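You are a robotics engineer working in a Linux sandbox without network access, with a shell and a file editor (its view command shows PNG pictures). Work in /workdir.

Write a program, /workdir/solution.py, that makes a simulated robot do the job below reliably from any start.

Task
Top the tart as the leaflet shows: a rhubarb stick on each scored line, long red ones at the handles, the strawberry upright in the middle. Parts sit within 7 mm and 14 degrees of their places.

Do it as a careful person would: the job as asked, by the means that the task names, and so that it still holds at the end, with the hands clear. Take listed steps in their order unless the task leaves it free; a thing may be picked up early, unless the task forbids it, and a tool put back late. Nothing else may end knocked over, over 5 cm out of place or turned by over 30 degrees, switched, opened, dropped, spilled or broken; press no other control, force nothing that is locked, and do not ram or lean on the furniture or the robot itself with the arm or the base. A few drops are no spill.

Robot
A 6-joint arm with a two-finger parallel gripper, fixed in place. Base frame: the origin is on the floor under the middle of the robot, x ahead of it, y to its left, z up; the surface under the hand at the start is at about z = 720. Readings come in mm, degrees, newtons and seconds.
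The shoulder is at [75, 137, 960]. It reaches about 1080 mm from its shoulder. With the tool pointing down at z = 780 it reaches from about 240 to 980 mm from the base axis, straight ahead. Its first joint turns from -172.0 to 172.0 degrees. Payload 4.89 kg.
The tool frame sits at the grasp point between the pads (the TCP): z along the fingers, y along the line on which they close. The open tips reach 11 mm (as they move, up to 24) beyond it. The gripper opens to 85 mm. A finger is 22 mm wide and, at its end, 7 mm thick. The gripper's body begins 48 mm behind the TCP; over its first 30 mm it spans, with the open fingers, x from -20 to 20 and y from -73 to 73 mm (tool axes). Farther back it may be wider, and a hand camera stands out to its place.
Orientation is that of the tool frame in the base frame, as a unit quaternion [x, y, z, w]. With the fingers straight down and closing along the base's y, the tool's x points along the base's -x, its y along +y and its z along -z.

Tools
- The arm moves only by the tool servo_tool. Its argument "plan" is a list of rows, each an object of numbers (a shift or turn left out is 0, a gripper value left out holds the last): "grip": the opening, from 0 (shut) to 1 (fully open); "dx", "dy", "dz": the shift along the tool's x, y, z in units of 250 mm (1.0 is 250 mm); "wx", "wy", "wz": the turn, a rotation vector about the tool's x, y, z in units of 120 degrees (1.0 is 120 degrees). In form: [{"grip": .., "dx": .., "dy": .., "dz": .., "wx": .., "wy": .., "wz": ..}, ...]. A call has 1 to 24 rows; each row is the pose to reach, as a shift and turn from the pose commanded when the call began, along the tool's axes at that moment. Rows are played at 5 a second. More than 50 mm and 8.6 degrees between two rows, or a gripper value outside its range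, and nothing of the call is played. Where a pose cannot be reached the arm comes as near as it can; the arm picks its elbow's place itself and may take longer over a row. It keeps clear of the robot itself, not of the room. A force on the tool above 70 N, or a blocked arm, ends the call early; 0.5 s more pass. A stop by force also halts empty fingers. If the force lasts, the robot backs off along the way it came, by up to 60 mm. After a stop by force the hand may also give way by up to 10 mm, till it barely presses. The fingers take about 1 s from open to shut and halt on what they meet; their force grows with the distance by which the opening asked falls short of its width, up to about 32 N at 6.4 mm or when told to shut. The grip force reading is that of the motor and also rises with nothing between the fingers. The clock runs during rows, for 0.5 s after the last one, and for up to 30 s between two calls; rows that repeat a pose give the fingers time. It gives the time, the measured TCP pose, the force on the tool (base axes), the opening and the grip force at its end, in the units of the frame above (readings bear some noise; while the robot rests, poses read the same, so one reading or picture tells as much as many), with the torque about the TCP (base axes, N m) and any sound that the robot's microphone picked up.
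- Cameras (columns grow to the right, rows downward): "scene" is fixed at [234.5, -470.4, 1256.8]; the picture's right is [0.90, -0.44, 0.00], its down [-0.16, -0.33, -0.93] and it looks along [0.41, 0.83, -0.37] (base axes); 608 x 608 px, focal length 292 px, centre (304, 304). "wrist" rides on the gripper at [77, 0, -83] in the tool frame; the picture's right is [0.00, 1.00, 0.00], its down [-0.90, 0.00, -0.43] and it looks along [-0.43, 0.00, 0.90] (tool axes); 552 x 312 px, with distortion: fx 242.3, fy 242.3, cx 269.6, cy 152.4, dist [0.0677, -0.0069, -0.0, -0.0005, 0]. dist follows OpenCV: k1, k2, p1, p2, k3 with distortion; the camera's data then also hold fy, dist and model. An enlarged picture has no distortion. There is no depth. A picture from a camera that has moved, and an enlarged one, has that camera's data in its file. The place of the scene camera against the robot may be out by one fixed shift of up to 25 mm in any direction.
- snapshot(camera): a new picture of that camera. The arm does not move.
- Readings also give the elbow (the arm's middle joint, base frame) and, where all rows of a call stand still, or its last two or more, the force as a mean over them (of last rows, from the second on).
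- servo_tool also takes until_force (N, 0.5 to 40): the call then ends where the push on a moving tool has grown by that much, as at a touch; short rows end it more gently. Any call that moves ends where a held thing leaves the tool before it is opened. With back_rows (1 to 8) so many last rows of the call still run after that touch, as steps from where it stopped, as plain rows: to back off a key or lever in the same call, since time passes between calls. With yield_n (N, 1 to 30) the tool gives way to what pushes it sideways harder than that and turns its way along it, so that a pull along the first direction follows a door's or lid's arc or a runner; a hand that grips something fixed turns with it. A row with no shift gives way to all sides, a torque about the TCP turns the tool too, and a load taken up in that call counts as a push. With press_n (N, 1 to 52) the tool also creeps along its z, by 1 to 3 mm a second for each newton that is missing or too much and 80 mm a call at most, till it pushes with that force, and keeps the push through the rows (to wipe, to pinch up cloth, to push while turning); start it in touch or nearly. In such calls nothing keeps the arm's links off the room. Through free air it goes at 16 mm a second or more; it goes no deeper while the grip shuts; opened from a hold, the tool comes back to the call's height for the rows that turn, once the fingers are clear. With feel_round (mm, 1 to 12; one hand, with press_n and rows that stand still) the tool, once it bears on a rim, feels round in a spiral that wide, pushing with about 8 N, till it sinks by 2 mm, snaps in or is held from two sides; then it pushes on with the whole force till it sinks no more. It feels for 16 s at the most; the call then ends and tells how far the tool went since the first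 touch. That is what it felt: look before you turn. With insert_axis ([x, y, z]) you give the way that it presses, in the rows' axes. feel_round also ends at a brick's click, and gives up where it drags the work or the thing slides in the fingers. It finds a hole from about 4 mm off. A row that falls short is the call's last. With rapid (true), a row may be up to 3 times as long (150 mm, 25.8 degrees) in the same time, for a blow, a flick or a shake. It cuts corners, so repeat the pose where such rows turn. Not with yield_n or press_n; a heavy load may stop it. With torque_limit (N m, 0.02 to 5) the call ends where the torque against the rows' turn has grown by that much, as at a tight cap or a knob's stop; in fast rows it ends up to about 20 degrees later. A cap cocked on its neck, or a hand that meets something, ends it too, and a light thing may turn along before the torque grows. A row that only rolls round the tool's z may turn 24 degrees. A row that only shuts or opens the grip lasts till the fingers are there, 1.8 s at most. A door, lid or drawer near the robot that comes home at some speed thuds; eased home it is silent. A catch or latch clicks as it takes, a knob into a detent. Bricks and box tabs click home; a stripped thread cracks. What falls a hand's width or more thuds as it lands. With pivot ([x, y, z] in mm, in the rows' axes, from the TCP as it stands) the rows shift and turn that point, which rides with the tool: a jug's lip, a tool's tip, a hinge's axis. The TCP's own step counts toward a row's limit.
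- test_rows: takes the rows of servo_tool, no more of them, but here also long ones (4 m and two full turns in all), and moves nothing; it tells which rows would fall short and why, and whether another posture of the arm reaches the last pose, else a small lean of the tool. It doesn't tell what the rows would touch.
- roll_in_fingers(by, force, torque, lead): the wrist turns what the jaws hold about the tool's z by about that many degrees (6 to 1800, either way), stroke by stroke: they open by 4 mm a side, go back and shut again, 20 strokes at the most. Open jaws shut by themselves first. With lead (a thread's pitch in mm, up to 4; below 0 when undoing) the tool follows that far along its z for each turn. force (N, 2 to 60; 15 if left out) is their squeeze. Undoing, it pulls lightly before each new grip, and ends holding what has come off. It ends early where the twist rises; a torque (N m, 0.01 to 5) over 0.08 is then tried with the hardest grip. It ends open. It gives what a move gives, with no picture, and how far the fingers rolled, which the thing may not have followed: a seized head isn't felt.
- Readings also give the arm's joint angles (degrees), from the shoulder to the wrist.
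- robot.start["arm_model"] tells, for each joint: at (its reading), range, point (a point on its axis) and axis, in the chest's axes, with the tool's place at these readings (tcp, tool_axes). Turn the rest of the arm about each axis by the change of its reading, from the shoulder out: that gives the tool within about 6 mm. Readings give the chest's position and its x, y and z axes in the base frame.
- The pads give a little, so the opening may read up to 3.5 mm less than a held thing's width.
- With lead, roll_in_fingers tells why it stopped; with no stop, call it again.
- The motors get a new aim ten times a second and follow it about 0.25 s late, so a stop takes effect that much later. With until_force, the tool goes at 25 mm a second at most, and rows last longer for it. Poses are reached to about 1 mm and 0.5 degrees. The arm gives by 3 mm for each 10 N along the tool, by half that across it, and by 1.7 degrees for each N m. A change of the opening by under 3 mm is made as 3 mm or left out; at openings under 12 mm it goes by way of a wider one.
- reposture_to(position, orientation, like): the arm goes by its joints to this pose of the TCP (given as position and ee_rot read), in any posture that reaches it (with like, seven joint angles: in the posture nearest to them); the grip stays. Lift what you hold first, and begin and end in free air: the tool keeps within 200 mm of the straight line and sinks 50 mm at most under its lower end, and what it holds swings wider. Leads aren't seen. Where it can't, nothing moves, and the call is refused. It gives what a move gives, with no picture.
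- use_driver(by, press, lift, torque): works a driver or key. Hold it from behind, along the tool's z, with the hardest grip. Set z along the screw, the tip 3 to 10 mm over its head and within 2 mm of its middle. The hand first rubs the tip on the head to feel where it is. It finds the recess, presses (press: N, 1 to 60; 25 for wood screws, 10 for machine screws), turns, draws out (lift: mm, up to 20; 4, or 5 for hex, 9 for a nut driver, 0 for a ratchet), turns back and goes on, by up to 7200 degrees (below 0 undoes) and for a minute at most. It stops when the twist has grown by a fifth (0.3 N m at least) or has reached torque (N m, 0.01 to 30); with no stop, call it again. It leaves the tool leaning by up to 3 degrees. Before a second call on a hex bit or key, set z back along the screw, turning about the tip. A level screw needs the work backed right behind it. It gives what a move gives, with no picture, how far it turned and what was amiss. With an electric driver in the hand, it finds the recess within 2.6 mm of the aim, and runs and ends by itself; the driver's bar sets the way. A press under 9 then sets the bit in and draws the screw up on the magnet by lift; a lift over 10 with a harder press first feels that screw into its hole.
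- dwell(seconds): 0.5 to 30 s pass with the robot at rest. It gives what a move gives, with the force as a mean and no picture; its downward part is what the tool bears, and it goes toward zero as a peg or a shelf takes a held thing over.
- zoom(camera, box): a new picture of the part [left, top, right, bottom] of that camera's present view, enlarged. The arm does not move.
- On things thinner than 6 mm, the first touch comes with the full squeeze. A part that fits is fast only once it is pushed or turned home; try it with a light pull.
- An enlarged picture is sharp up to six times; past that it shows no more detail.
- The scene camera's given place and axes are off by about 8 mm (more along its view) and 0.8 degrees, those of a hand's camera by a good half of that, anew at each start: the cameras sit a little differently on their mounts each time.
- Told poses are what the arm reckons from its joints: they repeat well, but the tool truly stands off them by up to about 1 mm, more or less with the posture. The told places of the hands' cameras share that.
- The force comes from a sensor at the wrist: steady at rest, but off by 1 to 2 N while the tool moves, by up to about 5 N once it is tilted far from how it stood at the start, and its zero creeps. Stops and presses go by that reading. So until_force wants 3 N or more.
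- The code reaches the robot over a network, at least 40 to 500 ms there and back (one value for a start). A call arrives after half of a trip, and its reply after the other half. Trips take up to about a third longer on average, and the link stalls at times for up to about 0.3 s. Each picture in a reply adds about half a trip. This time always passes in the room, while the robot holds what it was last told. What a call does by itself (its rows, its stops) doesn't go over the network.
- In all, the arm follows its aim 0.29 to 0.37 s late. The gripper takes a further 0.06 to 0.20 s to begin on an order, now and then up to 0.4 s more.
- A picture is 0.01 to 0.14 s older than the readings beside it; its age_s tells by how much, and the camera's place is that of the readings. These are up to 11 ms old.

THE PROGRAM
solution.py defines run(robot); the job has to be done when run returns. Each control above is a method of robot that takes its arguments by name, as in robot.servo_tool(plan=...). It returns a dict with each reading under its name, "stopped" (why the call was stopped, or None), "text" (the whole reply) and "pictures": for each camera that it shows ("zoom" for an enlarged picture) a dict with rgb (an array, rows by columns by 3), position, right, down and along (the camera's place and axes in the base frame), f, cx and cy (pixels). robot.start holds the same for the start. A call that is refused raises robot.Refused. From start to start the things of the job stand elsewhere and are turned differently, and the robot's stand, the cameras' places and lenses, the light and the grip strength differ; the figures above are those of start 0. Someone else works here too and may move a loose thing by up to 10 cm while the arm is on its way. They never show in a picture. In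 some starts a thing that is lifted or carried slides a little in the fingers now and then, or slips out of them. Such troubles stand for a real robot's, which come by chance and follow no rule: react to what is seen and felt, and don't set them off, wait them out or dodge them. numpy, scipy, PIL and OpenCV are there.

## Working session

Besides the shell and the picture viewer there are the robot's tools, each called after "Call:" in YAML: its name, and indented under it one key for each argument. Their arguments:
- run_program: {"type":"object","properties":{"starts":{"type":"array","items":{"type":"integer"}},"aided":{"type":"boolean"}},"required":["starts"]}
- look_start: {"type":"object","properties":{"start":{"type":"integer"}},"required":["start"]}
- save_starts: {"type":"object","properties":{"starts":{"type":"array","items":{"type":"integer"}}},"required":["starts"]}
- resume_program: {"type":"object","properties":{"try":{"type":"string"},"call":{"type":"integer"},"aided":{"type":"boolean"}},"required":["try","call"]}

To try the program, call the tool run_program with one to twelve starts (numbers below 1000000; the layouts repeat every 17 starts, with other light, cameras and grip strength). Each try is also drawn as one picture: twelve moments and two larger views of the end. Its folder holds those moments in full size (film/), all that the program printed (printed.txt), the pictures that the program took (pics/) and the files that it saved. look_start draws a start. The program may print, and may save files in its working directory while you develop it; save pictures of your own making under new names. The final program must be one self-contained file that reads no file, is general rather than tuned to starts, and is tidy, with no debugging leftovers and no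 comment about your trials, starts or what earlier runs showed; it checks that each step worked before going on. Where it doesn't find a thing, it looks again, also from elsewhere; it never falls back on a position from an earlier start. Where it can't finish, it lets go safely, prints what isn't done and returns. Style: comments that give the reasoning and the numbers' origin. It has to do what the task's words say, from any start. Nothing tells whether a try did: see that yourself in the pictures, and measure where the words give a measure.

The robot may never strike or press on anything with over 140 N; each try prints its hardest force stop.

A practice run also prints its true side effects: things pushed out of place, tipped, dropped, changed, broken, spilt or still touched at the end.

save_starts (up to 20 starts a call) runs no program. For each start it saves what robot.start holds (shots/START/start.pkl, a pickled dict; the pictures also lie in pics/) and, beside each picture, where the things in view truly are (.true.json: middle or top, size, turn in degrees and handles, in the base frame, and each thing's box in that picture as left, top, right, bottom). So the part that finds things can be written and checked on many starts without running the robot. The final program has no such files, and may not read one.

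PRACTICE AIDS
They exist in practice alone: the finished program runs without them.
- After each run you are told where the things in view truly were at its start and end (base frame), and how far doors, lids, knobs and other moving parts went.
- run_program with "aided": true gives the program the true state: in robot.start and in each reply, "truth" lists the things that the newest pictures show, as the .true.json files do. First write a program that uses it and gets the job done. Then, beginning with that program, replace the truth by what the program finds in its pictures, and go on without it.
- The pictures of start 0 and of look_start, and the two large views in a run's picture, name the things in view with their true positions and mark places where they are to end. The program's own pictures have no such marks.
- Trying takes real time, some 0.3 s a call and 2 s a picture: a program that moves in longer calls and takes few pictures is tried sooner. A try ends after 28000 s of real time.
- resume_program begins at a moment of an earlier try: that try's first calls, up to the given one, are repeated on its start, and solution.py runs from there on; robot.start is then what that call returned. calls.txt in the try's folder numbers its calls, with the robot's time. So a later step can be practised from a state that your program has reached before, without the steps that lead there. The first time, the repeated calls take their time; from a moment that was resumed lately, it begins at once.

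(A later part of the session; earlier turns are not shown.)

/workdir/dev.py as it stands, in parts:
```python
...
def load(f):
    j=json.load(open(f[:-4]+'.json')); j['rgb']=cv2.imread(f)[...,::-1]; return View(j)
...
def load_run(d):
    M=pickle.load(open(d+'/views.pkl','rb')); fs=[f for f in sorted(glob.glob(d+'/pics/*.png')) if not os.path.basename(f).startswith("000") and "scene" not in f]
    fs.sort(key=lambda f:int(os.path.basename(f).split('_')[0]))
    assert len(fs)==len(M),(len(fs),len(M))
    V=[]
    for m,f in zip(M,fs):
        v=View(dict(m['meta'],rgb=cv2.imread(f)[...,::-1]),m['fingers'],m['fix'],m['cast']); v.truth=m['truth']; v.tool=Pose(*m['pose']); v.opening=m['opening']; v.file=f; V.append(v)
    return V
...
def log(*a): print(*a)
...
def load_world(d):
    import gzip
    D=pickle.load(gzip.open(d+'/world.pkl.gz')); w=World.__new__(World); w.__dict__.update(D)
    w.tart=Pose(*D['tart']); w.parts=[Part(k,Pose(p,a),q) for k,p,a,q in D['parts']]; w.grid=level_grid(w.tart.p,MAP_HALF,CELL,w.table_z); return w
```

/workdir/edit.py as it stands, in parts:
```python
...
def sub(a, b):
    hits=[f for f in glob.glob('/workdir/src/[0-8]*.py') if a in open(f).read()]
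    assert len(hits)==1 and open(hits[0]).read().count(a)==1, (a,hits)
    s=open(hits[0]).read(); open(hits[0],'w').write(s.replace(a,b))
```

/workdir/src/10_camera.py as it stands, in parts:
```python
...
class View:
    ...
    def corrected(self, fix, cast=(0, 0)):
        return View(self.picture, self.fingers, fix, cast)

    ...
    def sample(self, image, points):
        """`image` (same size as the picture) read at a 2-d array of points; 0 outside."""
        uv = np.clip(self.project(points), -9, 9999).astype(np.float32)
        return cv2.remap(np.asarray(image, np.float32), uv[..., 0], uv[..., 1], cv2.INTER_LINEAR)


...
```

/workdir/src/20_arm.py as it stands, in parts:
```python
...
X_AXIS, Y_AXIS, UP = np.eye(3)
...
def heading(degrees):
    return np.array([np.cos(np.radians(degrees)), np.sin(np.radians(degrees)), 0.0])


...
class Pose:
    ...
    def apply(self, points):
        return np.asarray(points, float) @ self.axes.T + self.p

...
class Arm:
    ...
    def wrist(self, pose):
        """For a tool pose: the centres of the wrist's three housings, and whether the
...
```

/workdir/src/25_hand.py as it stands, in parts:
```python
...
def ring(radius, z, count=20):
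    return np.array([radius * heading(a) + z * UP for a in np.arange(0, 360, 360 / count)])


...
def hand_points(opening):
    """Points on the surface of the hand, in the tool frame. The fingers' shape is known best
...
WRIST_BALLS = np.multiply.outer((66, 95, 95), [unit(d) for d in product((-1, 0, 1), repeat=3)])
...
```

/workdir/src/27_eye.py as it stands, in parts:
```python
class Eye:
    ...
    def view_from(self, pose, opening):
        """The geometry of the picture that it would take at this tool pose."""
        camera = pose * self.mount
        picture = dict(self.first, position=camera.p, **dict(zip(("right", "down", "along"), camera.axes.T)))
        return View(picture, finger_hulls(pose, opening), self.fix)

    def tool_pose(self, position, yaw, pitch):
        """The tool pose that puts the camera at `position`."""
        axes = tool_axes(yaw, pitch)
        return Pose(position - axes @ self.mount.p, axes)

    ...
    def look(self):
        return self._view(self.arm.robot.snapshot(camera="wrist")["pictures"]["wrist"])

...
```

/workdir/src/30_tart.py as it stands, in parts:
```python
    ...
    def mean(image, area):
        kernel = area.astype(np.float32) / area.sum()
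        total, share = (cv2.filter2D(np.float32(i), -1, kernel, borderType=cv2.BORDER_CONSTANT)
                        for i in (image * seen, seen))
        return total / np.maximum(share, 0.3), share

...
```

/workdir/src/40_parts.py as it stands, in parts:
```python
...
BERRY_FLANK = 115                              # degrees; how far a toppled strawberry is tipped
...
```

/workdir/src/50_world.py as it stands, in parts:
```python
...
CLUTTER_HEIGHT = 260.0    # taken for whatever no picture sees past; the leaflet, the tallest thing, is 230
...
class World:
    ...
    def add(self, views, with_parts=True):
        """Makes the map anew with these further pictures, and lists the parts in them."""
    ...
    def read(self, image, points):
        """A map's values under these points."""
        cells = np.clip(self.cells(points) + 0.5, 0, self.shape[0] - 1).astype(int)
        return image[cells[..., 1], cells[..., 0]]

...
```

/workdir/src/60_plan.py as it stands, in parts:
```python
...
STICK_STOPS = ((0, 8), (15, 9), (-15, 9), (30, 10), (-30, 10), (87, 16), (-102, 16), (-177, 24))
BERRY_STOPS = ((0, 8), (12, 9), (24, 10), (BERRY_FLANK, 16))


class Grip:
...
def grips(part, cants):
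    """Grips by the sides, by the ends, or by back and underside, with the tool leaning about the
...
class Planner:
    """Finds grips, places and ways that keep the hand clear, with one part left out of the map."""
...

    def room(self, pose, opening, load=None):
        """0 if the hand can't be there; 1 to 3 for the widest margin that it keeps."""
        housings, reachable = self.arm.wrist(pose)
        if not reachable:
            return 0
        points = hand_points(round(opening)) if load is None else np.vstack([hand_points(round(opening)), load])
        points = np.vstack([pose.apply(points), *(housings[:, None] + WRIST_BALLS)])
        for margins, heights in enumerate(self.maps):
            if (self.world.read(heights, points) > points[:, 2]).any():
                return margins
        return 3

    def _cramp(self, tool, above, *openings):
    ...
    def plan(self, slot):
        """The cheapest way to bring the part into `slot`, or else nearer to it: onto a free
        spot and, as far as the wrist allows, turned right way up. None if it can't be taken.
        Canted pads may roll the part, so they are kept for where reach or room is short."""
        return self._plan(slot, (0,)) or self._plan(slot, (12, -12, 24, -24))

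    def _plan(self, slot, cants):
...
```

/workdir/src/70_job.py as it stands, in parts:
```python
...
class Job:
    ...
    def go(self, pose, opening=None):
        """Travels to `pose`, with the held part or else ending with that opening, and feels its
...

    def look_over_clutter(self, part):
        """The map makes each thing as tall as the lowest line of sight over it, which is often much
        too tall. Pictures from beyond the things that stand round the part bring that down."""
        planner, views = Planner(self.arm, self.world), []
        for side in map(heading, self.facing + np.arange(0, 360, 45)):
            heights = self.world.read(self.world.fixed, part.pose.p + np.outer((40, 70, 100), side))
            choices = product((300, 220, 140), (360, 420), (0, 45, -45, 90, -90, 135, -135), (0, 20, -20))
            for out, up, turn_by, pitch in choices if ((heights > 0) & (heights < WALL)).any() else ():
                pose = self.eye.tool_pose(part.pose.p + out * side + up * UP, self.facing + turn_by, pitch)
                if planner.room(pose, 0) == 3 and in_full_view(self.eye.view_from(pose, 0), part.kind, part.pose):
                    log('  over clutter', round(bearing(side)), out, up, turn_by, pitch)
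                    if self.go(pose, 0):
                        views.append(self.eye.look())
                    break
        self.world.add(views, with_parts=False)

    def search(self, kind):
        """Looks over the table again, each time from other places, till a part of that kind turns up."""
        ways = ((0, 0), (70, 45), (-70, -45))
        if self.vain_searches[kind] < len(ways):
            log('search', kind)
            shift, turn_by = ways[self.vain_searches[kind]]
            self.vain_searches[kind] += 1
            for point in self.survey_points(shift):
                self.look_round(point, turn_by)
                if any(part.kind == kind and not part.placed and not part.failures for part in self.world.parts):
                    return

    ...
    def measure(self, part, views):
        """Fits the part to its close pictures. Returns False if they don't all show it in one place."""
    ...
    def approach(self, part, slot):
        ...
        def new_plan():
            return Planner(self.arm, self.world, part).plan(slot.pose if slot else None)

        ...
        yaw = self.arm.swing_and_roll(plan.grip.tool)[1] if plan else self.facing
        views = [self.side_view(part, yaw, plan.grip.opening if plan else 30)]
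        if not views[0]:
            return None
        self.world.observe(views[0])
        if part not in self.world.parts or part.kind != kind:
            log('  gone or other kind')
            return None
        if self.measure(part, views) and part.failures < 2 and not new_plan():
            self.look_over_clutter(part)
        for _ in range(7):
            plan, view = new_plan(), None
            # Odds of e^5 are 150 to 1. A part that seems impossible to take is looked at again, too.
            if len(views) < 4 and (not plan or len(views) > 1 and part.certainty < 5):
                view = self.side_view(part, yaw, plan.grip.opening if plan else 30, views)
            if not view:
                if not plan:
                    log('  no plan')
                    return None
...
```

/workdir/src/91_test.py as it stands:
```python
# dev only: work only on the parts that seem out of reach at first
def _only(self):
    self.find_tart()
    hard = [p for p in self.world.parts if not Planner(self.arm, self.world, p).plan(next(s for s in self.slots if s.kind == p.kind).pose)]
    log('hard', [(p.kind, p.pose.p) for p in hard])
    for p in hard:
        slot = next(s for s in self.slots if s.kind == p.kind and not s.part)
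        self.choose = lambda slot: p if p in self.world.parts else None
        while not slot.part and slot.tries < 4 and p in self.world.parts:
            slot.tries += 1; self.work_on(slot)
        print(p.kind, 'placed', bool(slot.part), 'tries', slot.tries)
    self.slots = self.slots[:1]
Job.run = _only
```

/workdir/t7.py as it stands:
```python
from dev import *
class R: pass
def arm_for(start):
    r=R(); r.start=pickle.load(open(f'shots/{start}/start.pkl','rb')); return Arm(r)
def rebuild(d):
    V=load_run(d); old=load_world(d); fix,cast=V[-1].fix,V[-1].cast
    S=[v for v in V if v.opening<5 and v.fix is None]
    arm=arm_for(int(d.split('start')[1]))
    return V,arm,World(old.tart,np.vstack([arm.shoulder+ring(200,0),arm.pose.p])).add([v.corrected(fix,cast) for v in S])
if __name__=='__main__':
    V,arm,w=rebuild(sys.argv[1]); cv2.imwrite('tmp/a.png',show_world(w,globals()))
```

View /workdir/tmp/a.png

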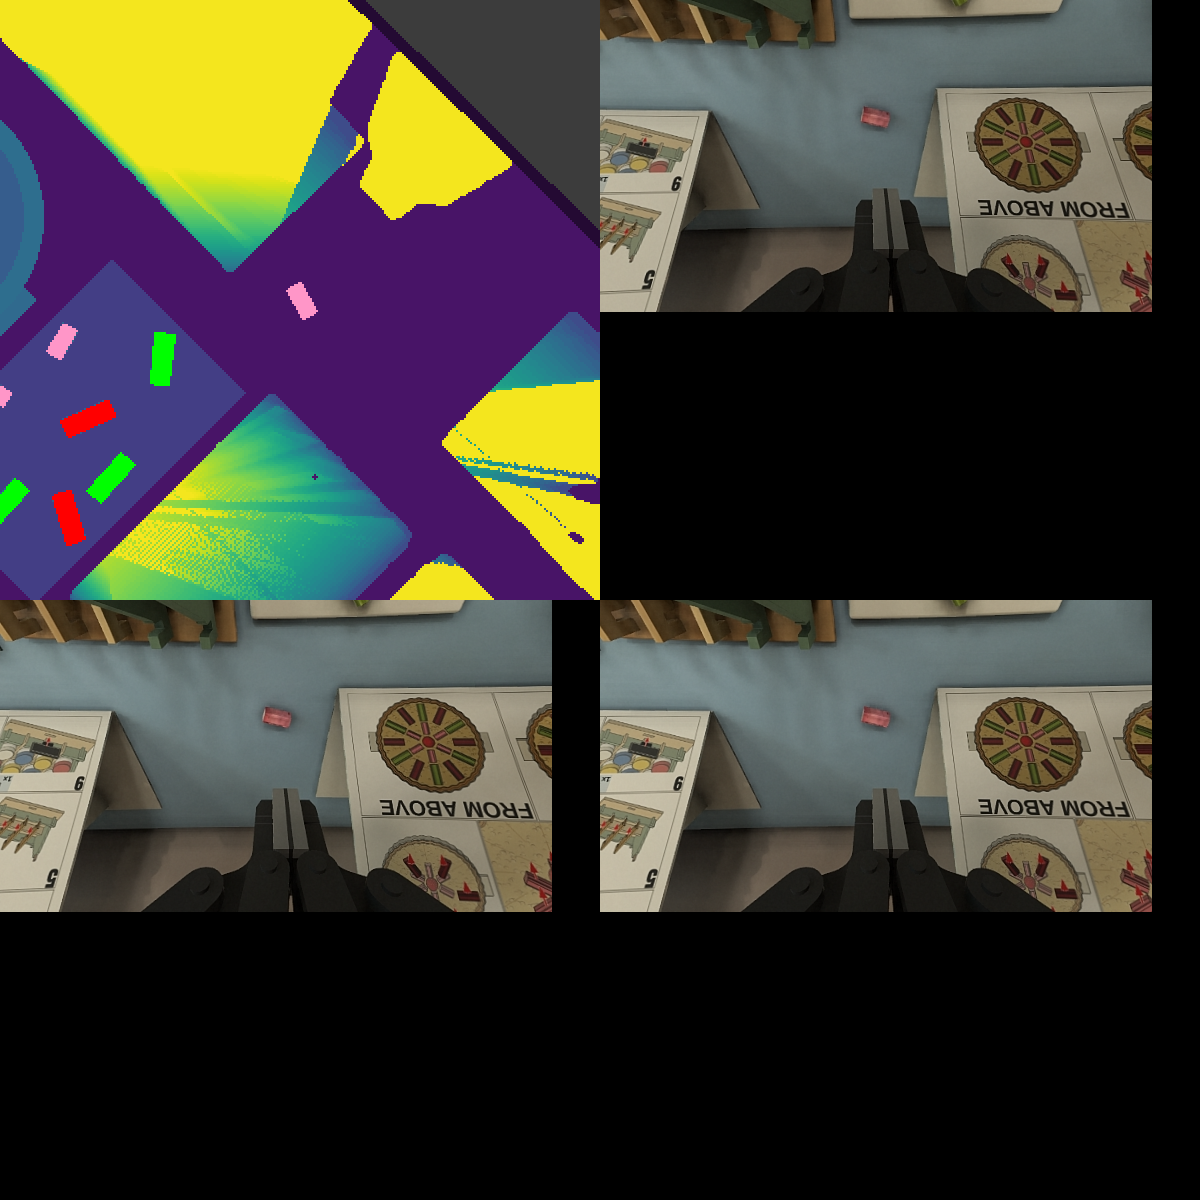

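```bash
cd /workdir; cat src/10_camera.py; grep -n "def in_full_view" -A12 src/40_parts.py; grep -n "def table_pixels" -A14 src/*.py; cat edit.py build.sh final.py
```

```text
# --------------------------------------------------------------------------- pictures

class View:
    """A picture with its camera.

    `fingers` are the convex pieces of the hand that stand in the picture. `fix` is the
    camera's mounting error, a shift (mm) and a rotation vector in its own axes, and `cast`
    its colour cast; both are measured once the tart has been found."""

    def __init__(self, picture, fingers=(), fix=None, cast=(0, 0)):
        self.picture, self.fingers, self.fix, self.cast = picture, fingers, fix, cast
        self.rgb = np.ascontiguousarray(picture["rgb"])
        self.height, self.width = self.rgb.shape[:2]
        self.f = np.array([picture["f"], picture.get("fy", picture["f"])], float)
        self.centre = np.array([picture["cx"], picture["cy"]], float)
        self.dist = picture.get("dist")
        told = np.column_stack([picture["right"], picture["down"], picture["along"]])
        self.axes = Rotation.from_matrix(told).as_matrix()
        self.position = np.array(picture["position"], float)
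        if fix is not None:
            self.position = self.position + self.axes @ fix[:3]
            self.axes = self.axes @ Rotation.from_rotvec(fix[3:]).as_matrix()

    def corrected(self, fix, cast=(0, 0)):
        return View(self.picture, self.fingers, fix, cast)

    @cached_property
    def colour(self):
        """log(R/G), log(G/B) and log brightness. Shade leaves the first two alone and a
        colour cast only adds a constant to them."""
        logs = np.log(cv2.GaussianBlur(self.rgb.astype(np.float32), (0, 0), 0.7) + 6)
        return (logs[..., 0] - logs[..., 1] - np.float32(self.cast[0]),
                logs[..., 1] - logs[..., 2] - np.float32(self.cast[1]), logs.mean(-1))

    @cached_property
    def clear(self):
        """The pixels that the fingers don't hide. They are some 100 mm from the lens, and
        may seem 8 mm off their place until the mounting error is known."""
        hidden = np.zeros((self.height, self.width), np.uint8)
        margin = int((8 if self.fix is None else 1.2) * self.f[0] / 100) + 1
        for corners in self.fingers:
            hull = cv2.convexHull(np.round(self.project(corners)).astype(np.int32))
            cv2.fillConvexPoly(hidden, hull, 1)
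            cv2.polylines(hidden, [hull], True, 1, 2 * margin)
        return hidden == 0

    def _lens(self, xy):
        k1, k2, p1, p2, k3 = self.dist
        x, y = xy[..., 0], xy[..., 1]
        r2 = np.minimum(x * x + y * y, 4.0)   # the polynomial folds back far outside the picture
        radial = 1 + r2 * (k1 + r2 * (k2 + r2 * k3))
        return np.stack([x * radial + 2 * p1 * x * y + p2 * (r2 + 2 * x * x),
                         y * radial + p1 * (r2 + 2 * y * y) + 2 * p2 * x * y], -1)

    def project(self, points):
        """Array coordinates (column, row) of points; far off the picture if behind it."""
        local = (np.asarray(points, float) - self.position) @ self.axes
        xy = local[..., :2] / np.maximum(local[..., 2:], 1e-3)
        if self.dist is not None:
            xy = self._lens(xy)
        return xy * self.f + self.centre - 0.5

    def rays(self, pixels):
        seen = (np.asarray(pixels, float) + 0.5 - self.centre) / self.f
        xy = seen
        if self.dist is not None:
            for _ in range(8):
                xy = xy + seen - self._lens(xy)
        return np.concatenate([xy, np.ones_like(xy[..., :1])], -1) @ self.axes.T

    def on_plane(self, pixels, z):
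        """Where the pixels' rays meet the level plane at height z."""
        rays = self.rays(pixels)
        return self.position + rays * ((z - self.position[2]) / np.minimum(rays[..., 2:], -1e-3))

    def sample(self, image, points):
        """`image` (same size as the picture) read at a 2-d array of points; 0 outside."""
        uv = np.clip(self.project(points), -9, 9999).astype(np.float32)
        return cv2.remap(np.asarray(image, np.float32), uv[..., 0], uv[..., 1], cv2.INTER_LINEAR)


def level_grid(centre, half, cell, z):
    """Points of a square level grid; rows run along y, columns along x."""
    steps = np.arange(-half, half + cell / 2, cell)
    x, y = np.meshgrid(centre[0] + steps, centre[1] + steps)
    return np.stack([x, y, np.full_like(x, z)], -1)


def disc(radius):
    steps = np.arange(-int(radius), int(radius) + 1)
    return (np.hypot(*np.meshgrid(steps, steps)) <= radius + 0.25).astype(np.uint8)
76:def in_full_view(view, kind, pose):
77-    pixels = np.round(silhouette(view, kind, pose)[1]).astype(int)
78-    if pixels.min() < 2 or (pixels >= [view.width - 2, view.height - 2]).any():
79-        return False
80-    return view.clear[pixels[:, 1], pixels[:, 0]].mean() > 0.8
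81-
82-
83-def cover(view, kind, pose):
84-    """The share of the part's silhouette that shows its colour."""
85-    inside = np.zeros((view.height, view.width), np.uint8)
86-    cv2.fillConvexPoly(inside, np.round(silhouette(view, kind, pose)[1]).astype(np.int32), 1)
87-    return ((skin(view, kind) > 0) & (inside > 0)).sum() / max(inside.sum(), 1)
88-
src/30_tart.py:9:def table_pixels(view):
src/30_tart.py-10-    """The table is the only large thing that is bluer than grey."""
src/30_tart.py-11-    a, b, _ = view.colour
src/30_tart.py-12-    return view.clear & (a + b < 0.02) & (b < 0.14)
src/30_tart.py-13-
src/30_tart.py-14-
src/30_tart.py-15-def white_pixels(view):
src/30_tart.py-16-    """The warm white of the boards and the dish."""
src/30_tart.py-17-    a, b, _ = view.colour
src/30_tart.py-18-    return view.clear & (a + b >= 0.02) & (np.abs(a - 0.06) < 0.11) & (b < 0.27)
src/30_tart.py-19-
src/30_tart.py-20-
src/30_tart.py-21-def masked_blur(image, mask, sigma):
src/30_tart.py-22-    mask = mask.astype(np.float32)
src/30_tart.py-23-    return cv2.GaussianBlur(image * mask, (0, 0), sigma) / (cv2.GaussianBlur(mask, (0, 0), sigma) + 1e-3)
import glob
def sub(a, b):
    hits=[f for f in glob.glob('/workdir/src/[0-8]*.py') if a in open(f).read()]
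    assert len(hits)==1 and open(hits[0]).read().count(a)==1, (a,hits)
    s=open(hits[0]).read(); open(hits[0],'w').write(s.replace(a,b))
#!/bin/bash
# dev build: all modules plus the logging wrapper
cd /workdir; python3 - "$@" <<'P'
import glob,sys
fs=sorted(glob.glob('src/[0-8]*.py'))+sys.argv[1:]
open('solution.py','w').write('\n\n'.join(open(f).read().strip('\n')+'\n' for f in fs))
P
python3 -m py_compile solution.py && wc -l solution.py
"""final build: the modules without any logging"""
import glob, re, ast
text = '\n\n'.join(open(f).read().strip('\n') + '\n' for f in sorted(glob.glob('src/[0-8]*.py')))
text = ''.join(l for l in text.splitlines(True) if not re.match(r'\s*(log|_keep_world)\(', l))
ast.parse(text)
open('solution.py', 'w').write(text)
```

```bash
cd /workdir; cp -r src tmp/src_backup_037; cat > tmp/e1.py <<'E'
import sys; sys.path.insert(0,'/workdir')
from edit import sub
sub('''BERRY_STOPS = ((0, 8), (12, 9), (24, 10), (BERRY_FLANK, 16))
''','''BERRY_STOPS = ((0, 8), (12, 9), (24, 10), (BERRY_FLANK, 16))
CANTS = (12, -12, 24, -24)      # of the pads against a part, where square ones won't do
''')
sub('''    def room(self, pose, opening, load=None):
        """0 if the hand can't be there; 1 to 3 for the widest margin that it keeps."""
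        housings, reachable = self.arm.wrist(pose)
        if not reachable:
            return 0
        points = hand_points(round(opening)) if load is None else np.vstack([hand_points(round(opening)), load])
        points = np.vstack([pose.apply(points), *(housings[:, None] + WRIST_BALLS)])
        for margins, heights in enumerate(self.maps):
            if (self.world.read(heights, points) > points[:, 2]).any():
                return margins
        return 3
''','''    def _surface(self, pose, opening, load=None):
        """Points on the hand, its load and the wrist; None if the arm doesn't reach that pose."""
        housings, reachable = self.arm.wrist(pose)
        if not reachable:
            return None
        points = hand_points(round(opening)) if load is None else np.vstack([hand_points(round(opening)), load])
        return np.vstack([pose.apply(points), *(housings[:, None] + WRIST_BALLS)])

    def room(self, pose, opening, load=None):
        """0 if the hand can't be there; 1 to 3 for the widest margin that it keeps."""
        points = self._surface(pose, opening, load)
        for margins, heights in enumerate(self.maps):
            if points is None or (self.world.read(heights, points) > points[:, 2]).any():
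                return margins
        return 3

    def doubtful_points(self):
        """Of the grips that only clutter stands in the way of, the least hindered is chosen. Returns
        the points of hand and wrist that the map puts inside that clutter, or None."""
        best = (np.inf, None)
        for grip in grips(self.part, (0, *CANTS)):
            points = self._surface(grip.tool, grip.opening)
            if points is not None and self.arm.wrist(grip.above)[1]:
                depths = self.world.read(self.maps[0], points) - points[:, 2]
                inside, cost = points[depths > 0], depths.clip(0).sum() + 30 * grip.cost
                # Below 50 mm it is the ground or a part, and above the tallest clutter a wall.
                if (cost < best[0] and len(inside) and inside[:, 2].min() > self.world.table_z + 50
                        and depths.max() < CLUTTER_HEIGHT):
                    best = (cost, inside)
        return best[1]
''')
sub('''self._plan(slot, (12, -12, 24, -24))''','''self._plan(slot, CANTS)''')
s=open('/workdir/src/70_job.py').read()
a=s.index('    def look_over_clutter'); b=s.index('    def search(')
s=s[:a]+'''    def look_through(self, points):
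        """The map makes each thing as tall as the lowest line of sight over it, which is often much
        too tall. A picture that shows the table behind these points proves them to be free air."""
        world, planner, places = self.world, Planner(self.arm, self.world), []
        points = np.vstack([point + ring(15, -10, 4) for point in points])
        for side, out, up in product(range(0, 360, 20), (100, 170, 240, 310), (120, 190, 260)):
            camera = points.mean(0) + out * heading(side) + up * UP
            if all(np.linalg.norm(camera - view.position) > 70 for view in world.views):
                sights = points - camera
                rays = np.linspace(points, camera + sights * (world.table_z - camera[2]) / sights[:, 2:], 40)
                # The higher a line of sight leaves the clutter, the likelier it is to get past it.
                heights = np.where(world.read(world.fixed, rays) > 0, rays[..., 2], points[:, 2]).min(0)
                bare = world.read(world.known & world.table & (world.radius > 150), rays[-1])
                places.append((np.mean(bare * (heights - world.table_z)), camera, side + 180))
        routes = 0
        for merit, camera, yaw in sorted(places, key=lambda place: -place[0]):
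            for turn_by, pitch in product((0, 45, -45, 90, -90), (0, -20, 20)) if merit > 0 else ():
                pose = self.eye.tool_pose(camera, yaw + turn_by, pitch)
                view = self.eye.view_from(pose, 0)
                if routes < 4 and planner.room(pose, 0) == 3 and view.sample(view.clear, points[None]).mean() > 0.9:
                    routes += 1
                    log('  over clutter', points.mean(0), len(points) // 4, round(merit), camera, yaw + turn_by, pitch)
                    if self.go(pose, 0):
                        world.add([self.eye.look()], with_parts=False)
                        return
                    break

'''+s[b:]
open('/workdir/src/70_job.py','w').write(s)
sub('''        if self.measure(part, views) and part.failures < 2 and not new_plan():
            self.look_over_clutter(part)
''','''        for _ in range(3 if self.measure(part, views) else 0):
            points = None if new_plan() else Planner(self.arm, self.world, part).doubtful_points()
            if points is None:
                break
            self.look_through(points)
''')
E
python3 tmp/e1.py; ./build.sh src/90_dev.py src/91_test.py
cat > t25.py <<'E'
from dev import *
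from t7 import arm_for
import time
d=sys.argv[1]
w=load_world(d); arm=arm_for(7); V=load_run(d); w.views=[v.corrected(V[-1].fix) for v in V[1:9]]
p=min(w.parts,key=lambda p:np.linalg.norm(p.pose.p[:2]-(955,325)))
t=time.time(); pts=Planner(arm,w,p).doubtful_points(); print(pts,time.time()-t)
class R: pass
r=R(); r.start=pickle.load(open('shots/7/start.pkl','rb'))
j=Job(r); j.world=w; j.go=lambda *a:False
t=time.time(); j.look_through(pts); print(time.time()-t)
E
python3 t25.py runs/037_start92; python3 t25.py runs/037_start41
```

```text
2019 solution.py
[[836.26  81.42 900.3 ]
 [891.1   93.75 912.62]] 0.9356555938720703
  over clutter [863.68  87.58 896.46] 2 90 [ 893.2   -79.84 1086.46] 505 0
  over clutter [863.68  87.58 896.46] 2 88 [ 778.68  -59.64 1016.46] 375 -20
  over clutter [863.68  87.58 896.46] 2 74 [ 743.68 -120.26 1086.46] 465 0
  over clutter [863.68  87.58 896.46] 2 70 [ 834.16  -79.84 1086.46] 485 0
0.9197068214416504
[[835.63  83.75 900.68]] 0.8954341411590576
  over clutter [835.63  83.75 890.68] 1 111 [ 865.15  -83.66 1080.68] 505 0
  over clutter [835.63  83.75 890.68] 1 88 [ 865.15  -83.66 1150.68] 505 0
  over clutter [835.63  83.75 890.68] 1 84 [ 912.23   19.47 1080.68] 500 -20
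  over clutter [835.63  83.75 890.68] 1 83 [ 806.11  -83.66 1080.68] 440 -20
0.7731733322143555
```

Call:
run_program:
  starts: [92,41,24]
  aided: true

```text
start 92: the program ran to its end; ended at 231 s after 80 calls; force stops 0; side effects: none; picture: runs/038_start92/film.png
truly, at the start (base frame, mm): long red rhubarb stick middle [487.0, 623.0, 736.0], turned 140.0 degrees; long red rhubarb stick middle [616.0, 162.0, 736.0], turned 53.0 degrees; long green rhubarb stick middle [411.0, 635.0, 736.0], turned 36.0 degrees; long green rhubarb stick middle [764.0, 149.0, 736.0], turned 43.0 degrees; long red rhubarb stick middle [740.0, 207.0, 736.0], turned -155.0 degrees; long green rhubarb stick middle [311.0, 663.0, 736.0], turned 24.0 degrees; long red rhubarb stick middle [721.0, 109.0, 736.0], turned -72.0 degrees; long green rhubarb stick middle [656.0, 122.0, 736.0], turned 42.0 degrees; long red rhubarb stick middle [435.0, 512.0, 732.0], turned 39.0 degrees; long green rhubarb stick middle [815.0, 266.0, 736.0], turned 86.0 degrees; short pink rhubarb stick middle [643.0, 239.0, 736.0], turned 147.0 degrees; short pink rhubarb stick middle [716.0, 284.0, 736.0], turned -121.0 degrees; short pink rhubarb stick middle [955.0, 325.0, 728.0], turned 120.0 degrees; short pink rhubarb stick middle [373.0, 578.0, 736.0], turned -36.0 degrees; strawberry middle [460.0, 255.0, 734.0], turned 109.0 degrees; tart dish middle [566.0, 410.0, 736.0], turned -45.0 degrees
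truly, at the end (base frame, mm): long red rhubarb stick middle [487.0, 623.0, 736.0], turned 140.0 degrees; long red rhubarb stick middle [616.0, 162.0, 736.0], turned 53.0 degrees; long green rhubarb stick middle [411.0, 635.0, 736.0], turned 36.0 degrees; long red rhubarb stick middle [371.0, 698.0, 736.0], turned 147.0 degrees; long green rhubarb stick middle [764.0, 149.0, 736.0], turned 43.0 degrees; long red rhubarb stick middle [740.0, 207.0, 736.0], turned -155.0 degrees; long green rhubarb stick middle [486.0, 431.0, 750.0], turned -15.0 degrees; long red rhubarb stick middle [721.0, 109.0, 736.0], turned -72.0 degrees; long green rhubarb stick middle [656.0, 122.0, 736.0], turned 42.0 degrees; long red rhubarb stick middle [435.0, 512.0, 732.0], turned 39.0 degrees; long green rhubarb stick middle [815.0, 266.0, 736.0], turned 86.0 degrees; short pink rhubarb stick middle [352.0, 462.0, 736.0], turned 144.0 degrees; short pink rhubarb stick middle [643.0, 239.0, 736.0], turned 147.0 degrees; short pink rhubarb stick middle [529.0, 420.0, 750.0], turned 165.0 degrees; strawberry middle [460.0, 255.0, 734.0], turned 109.0 degrees; tart dish middle [566.0, 410.0, 736.0], turned -45.0 degrees
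green placed True tries 2
pink placed True tries 1
Not done: the strawberry
clock 231.1 calls 80 views 27 cpu 66

start 41: the program ran to its end; ended at 143 s after 46 calls; force stops 0; side effects: none; picture: runs/038_start41/film.png
truly, at the start (base frame, mm): long red rhubarb stick middle [487.0, 623.0, 736.0], turned 140.0 degrees; long green rhubarb stick middle [220.0, 561.0, 736.0], turned 113.0 degrees; long red rhubarb stick middle [616.0, 162.0, 736.0], turned 53.0 degrees; long green rhubarb stick middle [411.0, 635.0, 736.0], turned 36.0 degrees; long red rhubarb stick middle [371.0, 698.0, 736.0], turned 147.0 degrees; long green rhubarb stick middle [764.0, 149.0, 736.0], turned 43.0 degrees; long red rhubarb stick middle [740.0, 207.0, 736.0], turned -155.0 degrees; long green rhubarb stick middle [311.0, 663.0, 736.0], turned 24.0 degrees; long red rhubarb stick middle [721.0, 109.0, 736.0], turned -72.0 degrees; long green rhubarb stick middle [656.0, 122.0, 736.0], turned 42.0 degrees; long red rhubarb stick middle [435.0, 512.0, 732.0], turned 39.0 degrees; long green rhubarb stick middle [815.0, 266.0, 736.0], turned 86.0 degrees; short pink rhubarb stick middle [352.0, 462.0, 736.0], turned 144.0 degrees; short pink rhubarb stick middle [643.0, 239.0, 736.0], turned 147.0 degrees; short pink rhubarb stick middle [716.0, 284.0, 736.0], turned -121.0 degrees; short pink rhubarb stick middle [955.0, 325.0, 728.0], turned 120.0 degrees
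truly, at the end (base frame, mm): long red rhubarb stick middle [487.0, 623.0, 736.0], turned 140.0 degrees; long green rhubarb stick middle [220.0, 561.0, 736.0], turned 113.0 degrees; long red rhubarb stick middle [616.0, 162.0, 736.0], turned 53.0 degrees; long green rhubarb stick middle [411.0, 635.0, 736.0], turned 36.0 degrees; long red rhubarb stick middle [371.0, 698.0, 736.0], turned 147.0 degrees; long green rhubarb stick middle [764.0, 149.0, 736.0], turned 43.0 degrees; long red rhubarb stick middle [740.0, 207.0, 736.0], turned -155.0 degrees; long green rhubarb stick middle [311.0, 663.0, 736.0], turned 24.0 degrees; long red rhubarb stick middle [721.0, 109.0, 736.0], turned -72.0 degrees; long green rhubarb stick middle [656.0, 122.0, 736.0], turned 42.0 degrees; long red rhubarb stick middle [435.0, 512.0, 732.0], turned 39.0 degrees; long green rhubarb stick middle [815.0, 266.0, 736.0], turned 86.0 degrees; short pink rhubarb stick middle [352.0, 462.0, 736.0], turned 144.0 degrees; short pink rhubarb stick middle [643.0, 239.0, 736.0], turned 147.0 degrees; short pink rhubarb stick middle [716.0, 284.0, 736.0], turned -121.0 degrees; short pink rhubarb stick middle [529.0, 420.0, 750.0], turned 165.0 degrees
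pink placed True tries 1
Not done: the strawberry
clock 142.4 calls 46 views 20 cpu 57

start 24: the program ran to its end; ended at 151 s after 46 calls; force stops 0; side effects: none; picture: runs/038_start24/film.png
truly, at the start (base frame, mm): long red rhubarb stick middle [487.0, 623.0, 736.0], turned 140.0 degrees; long green rhubarb stick middle [220.0, 561.0, 736.0], turned 113.0 degrees; long red rhubarb stick middle [616.0, 162.0, 736.0], turned 53.0 degrees; long green rhubarb stick middle [411.0, 635.0, 736.0], turned 36.0 degrees; long red rhubarb stick middle [370.0, 699.0, 736.0], turned 147.0 degrees; long green rhubarb stick middle [763.0, 149.0, 736.0], turned 43.0 degrees; long red rhubarb stick middle [740.0, 207.0, 736.0], turned -155.0 degrees; long green rhubarb stick middle [311.0, 663.0, 736.0], turned 24.0 degrees; long red rhubarb stick middle [721.0, 109.0, 736.0], turned -72.0 degrees; long green rhubarb stick middle [656.0, 122.0, 736.0], turned 42.0 degrees; long red rhubarb stick middle [435.0, 512.0, 732.0], turned 39.0 degrees; long green rhubarb stick middle [815.0, 267.0, 736.0], turned 86.0 degrees; short pink rhubarb stick middle [352.0, 462.0, 736.0], turned 144.0 degrees; short pink rhubarb stick middle [643.0, 239.0, 736.0], turned 147.0 degrees; short pink rhubarb stick middle [716.0, 284.0, 736.0], turned -121.0 degrees; short pink rhubarb stick middle [955.0, 325.0, 728.0], turned 120.0 degrees
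truly, at the end (base frame, mm): long red rhubarb stick middle [487.0, 623.0, 736.0], turned 140.0 degrees; long green rhubarb stick middle [220.0, 561.0, 736.0], turned 113.0 degrees; long red rhubarb stick middle [616.0, 162.0, 736.0], turned 53.0 degrees; long green rhubarb stick middle [411.0, 635.0, 736.0], turned 36.0 degrees; long red rhubarb stick middle [370.0, 699.0, 736.0], turned 147.0 degrees; long green rhubarb stick middle [763.0, 149.0, 736.0], turned 43.0 degrees; long red rhubarb stick middle [740.0, 207.0, 736.0], turned -155.0 degrees; long green rhubarb stick middle [311.0, 663.0, 736.0], turned 24.0 degrees; long red rhubarb stick middle [721.0, 109.0, 736.0], turned -72.0 degrees; long green rhubarb stick middle [656.0, 122.0, 736.0], turned 42.0 degrees; long red rhubarb stick middle [435.0, 512.0, 732.0], turned 39.0 degrees; long green rhubarb stick middle [815.0, 267.0, 736.0], turned 86.0 degrees; short pink rhubarb stick middle [352.0, 462.0, 736.0], turned 144.0 degrees; short pink rhubarb stick middle [643.0, 239.0, 736.0], turned 147.0 degrees; short pink rhubarb stick middle [716.0, 284.0, 736.0], turned -121.0 degrees; short pink rhubarb stick middle [529.0, 420.0, 750.0], turned 165.0 degrees
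pink placed True tries 1
Not done: the strawberry
clock 150.7 calls 46 views 20 cpu 58
```

```bash
cd /workdir; for s in 92 41 24; do grep -A16 "slot pink" runs/038_start$s/log.txt | cut -c1-170; done
```

```text
[145s c56 v22] slot pink 30 try 1 part pink [955.5 325.8 728.2] 0.89
[154s c58 v23]   fit pink 1 0.97 [955.4 325.7 728.2] y120 p0 r0 | TRUE d[-0.4 -0.7 -0.2] dyaw -0 tilt 0 cert 11.0 cover [0.92]
[154s c58 v23]   over clutter [830.4  87.  930.1] 2 140 [ 745.4  -60.2 1120.1] 420 -20
[172s c62 v24]   cramped 41
[184s c66 v25]   fit pink 2 0.86 [955.5 325.4 728.2] y120 p0 r0 | TRUE d[-0.5 -0.4 -0.2] dyaw 0 tilt 0 cert 22.5 cover [0.92, 0.85]
[184s c66 v25]   plan final 3.9 w 17 29 lean 12 in hand [-3.5  0.  22.8] goal [530.2 419.5 750.2] y165 p0 r0
[192s c68 v25]   gripped 15.1 12.3 width 16.8 [0.5, -0.3, 0.9] off [-0.2  1.4  0.3]
[194s c69 v25]   cramped 113
[223s c76 v26]   in hand 0.66 [ 1.7 -0.2  0.1] [-0.  0.  0.] | TRUE d[0.4 0.  0.6] dyaw -0 tilt 0
[228s c77 v26]   touch [-1.1  0.6  0.4]
[231s c80 v27]   check pink 30 0.9 off [0.7 0. ] | TRUE d[-0.7  0.1 -0.2] dyaw -0 tilt 0
[231s c80 v27] drift [0.7 1.5 2.7]
[61s c30 v15] slot pink 30 try 1 part pink [955.9 325.6 728.6] 0.88
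[93s c32 v16]   fit pink 1 0.91 [956.4 325.9 728.6] y120 p0 r0 | TRUE d[-1.4 -0.9 -0.6] dyaw 0 tilt 0 cert 8.9 cover [0.92]
[93s c32 v16]   over clutter [852.9 112.4 865.8] 1 98 [ 882.5  -55.  1055.8] 505 0
[116s c36 v18]   fit pink 2 0.71 [955.9 325.4 728.6] y120 p0 r0 | TRUE d[-0.9 -0.4 -0.6] dyaw -0 tilt 0 cert 15.2 cover [0.91, 0.87]
[116s c36 v18]   plan final 3.6 w 17 29 lean 12 in hand [-0.   0.  22.8] goal [530.  420.4 750.6] y165 p0 r0
[126s c38 v18]   gripped 15.1 13.5 width 16.8 [-0.6, -0.1, -0.1] off [-0.9  0.1 -0.1]
[127s c39 v18]   cramped 9
[134s c42 v19]   in hand 0.73 [ 0.8  0.  -0.1] [-0.  -0.3 -0. ] | TRUE d[0.1 0.9 0.6] dyaw 0 tilt 0
[139s c43 v19]   touch [-0.5 -0.2 -0.1]
[142s c46 v20]   check pink 30 0.89 off [0.2 0.3] | TRUE d[-0.9 -0.6 -0.6] dyaw 1 tilt 0
[142s c46 v20] drift [0.6 0.9 0.9]
[65s c30 v15] slot pink 30 try 1 part pink [955.8 325.  728. ] 0.89
[98s c32 v16]   fit pink 1 0.96 [955.1 325.4 727.9] y120 p0 r0 | TRUE d[-0.1 -0.4  0.1] dyaw 0 tilt 0 cert 15.1 cover [0.93]
[98s c32 v16]   over clutter [834.8  83.7 890. ] 1 111 [ 864.4  -83.7 1080. ] 505 0
[123s c36 v18]   fit pink 2 0.9 [954.9 325.4 727.9] y120 p0 r0 | TRUE d[ 0.1 -0.4  0.1] dyaw 0 tilt 0 cert 21.5 cover [0.92, 0.86]
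[123s c36 v18]   plan final 3.6 w 17 29 lean 12 in hand [ 0.   0.  22.8] goal [528.6 420.1 749.9] y165 p0 r0
[132s c38 v18]   gripped 15.0 10.1 width 16.8 [0.1, -0.3, -1.2] off [ 0.8 -0.4  0.7]
[133s c39 v18]   cramped 9
[142s c42 v19]   in hand 0.7 [ 0.  -0.1 -0. ] [-0.  -0.1  0. ] | TRUE d[ 0.6 -0.   0.1] dyaw 0 tilt 0
[147s c43 v19]   touch [0.7 0.1 0.8]
[151s c46 v20]   check pink 30 0.9 off [0.6 0.4] | TRUE d[ 0.9 -0.5  0.1] dyaw 1 tilt 0
[151s c46 v20] drift [0.7 1.  1.1]
```

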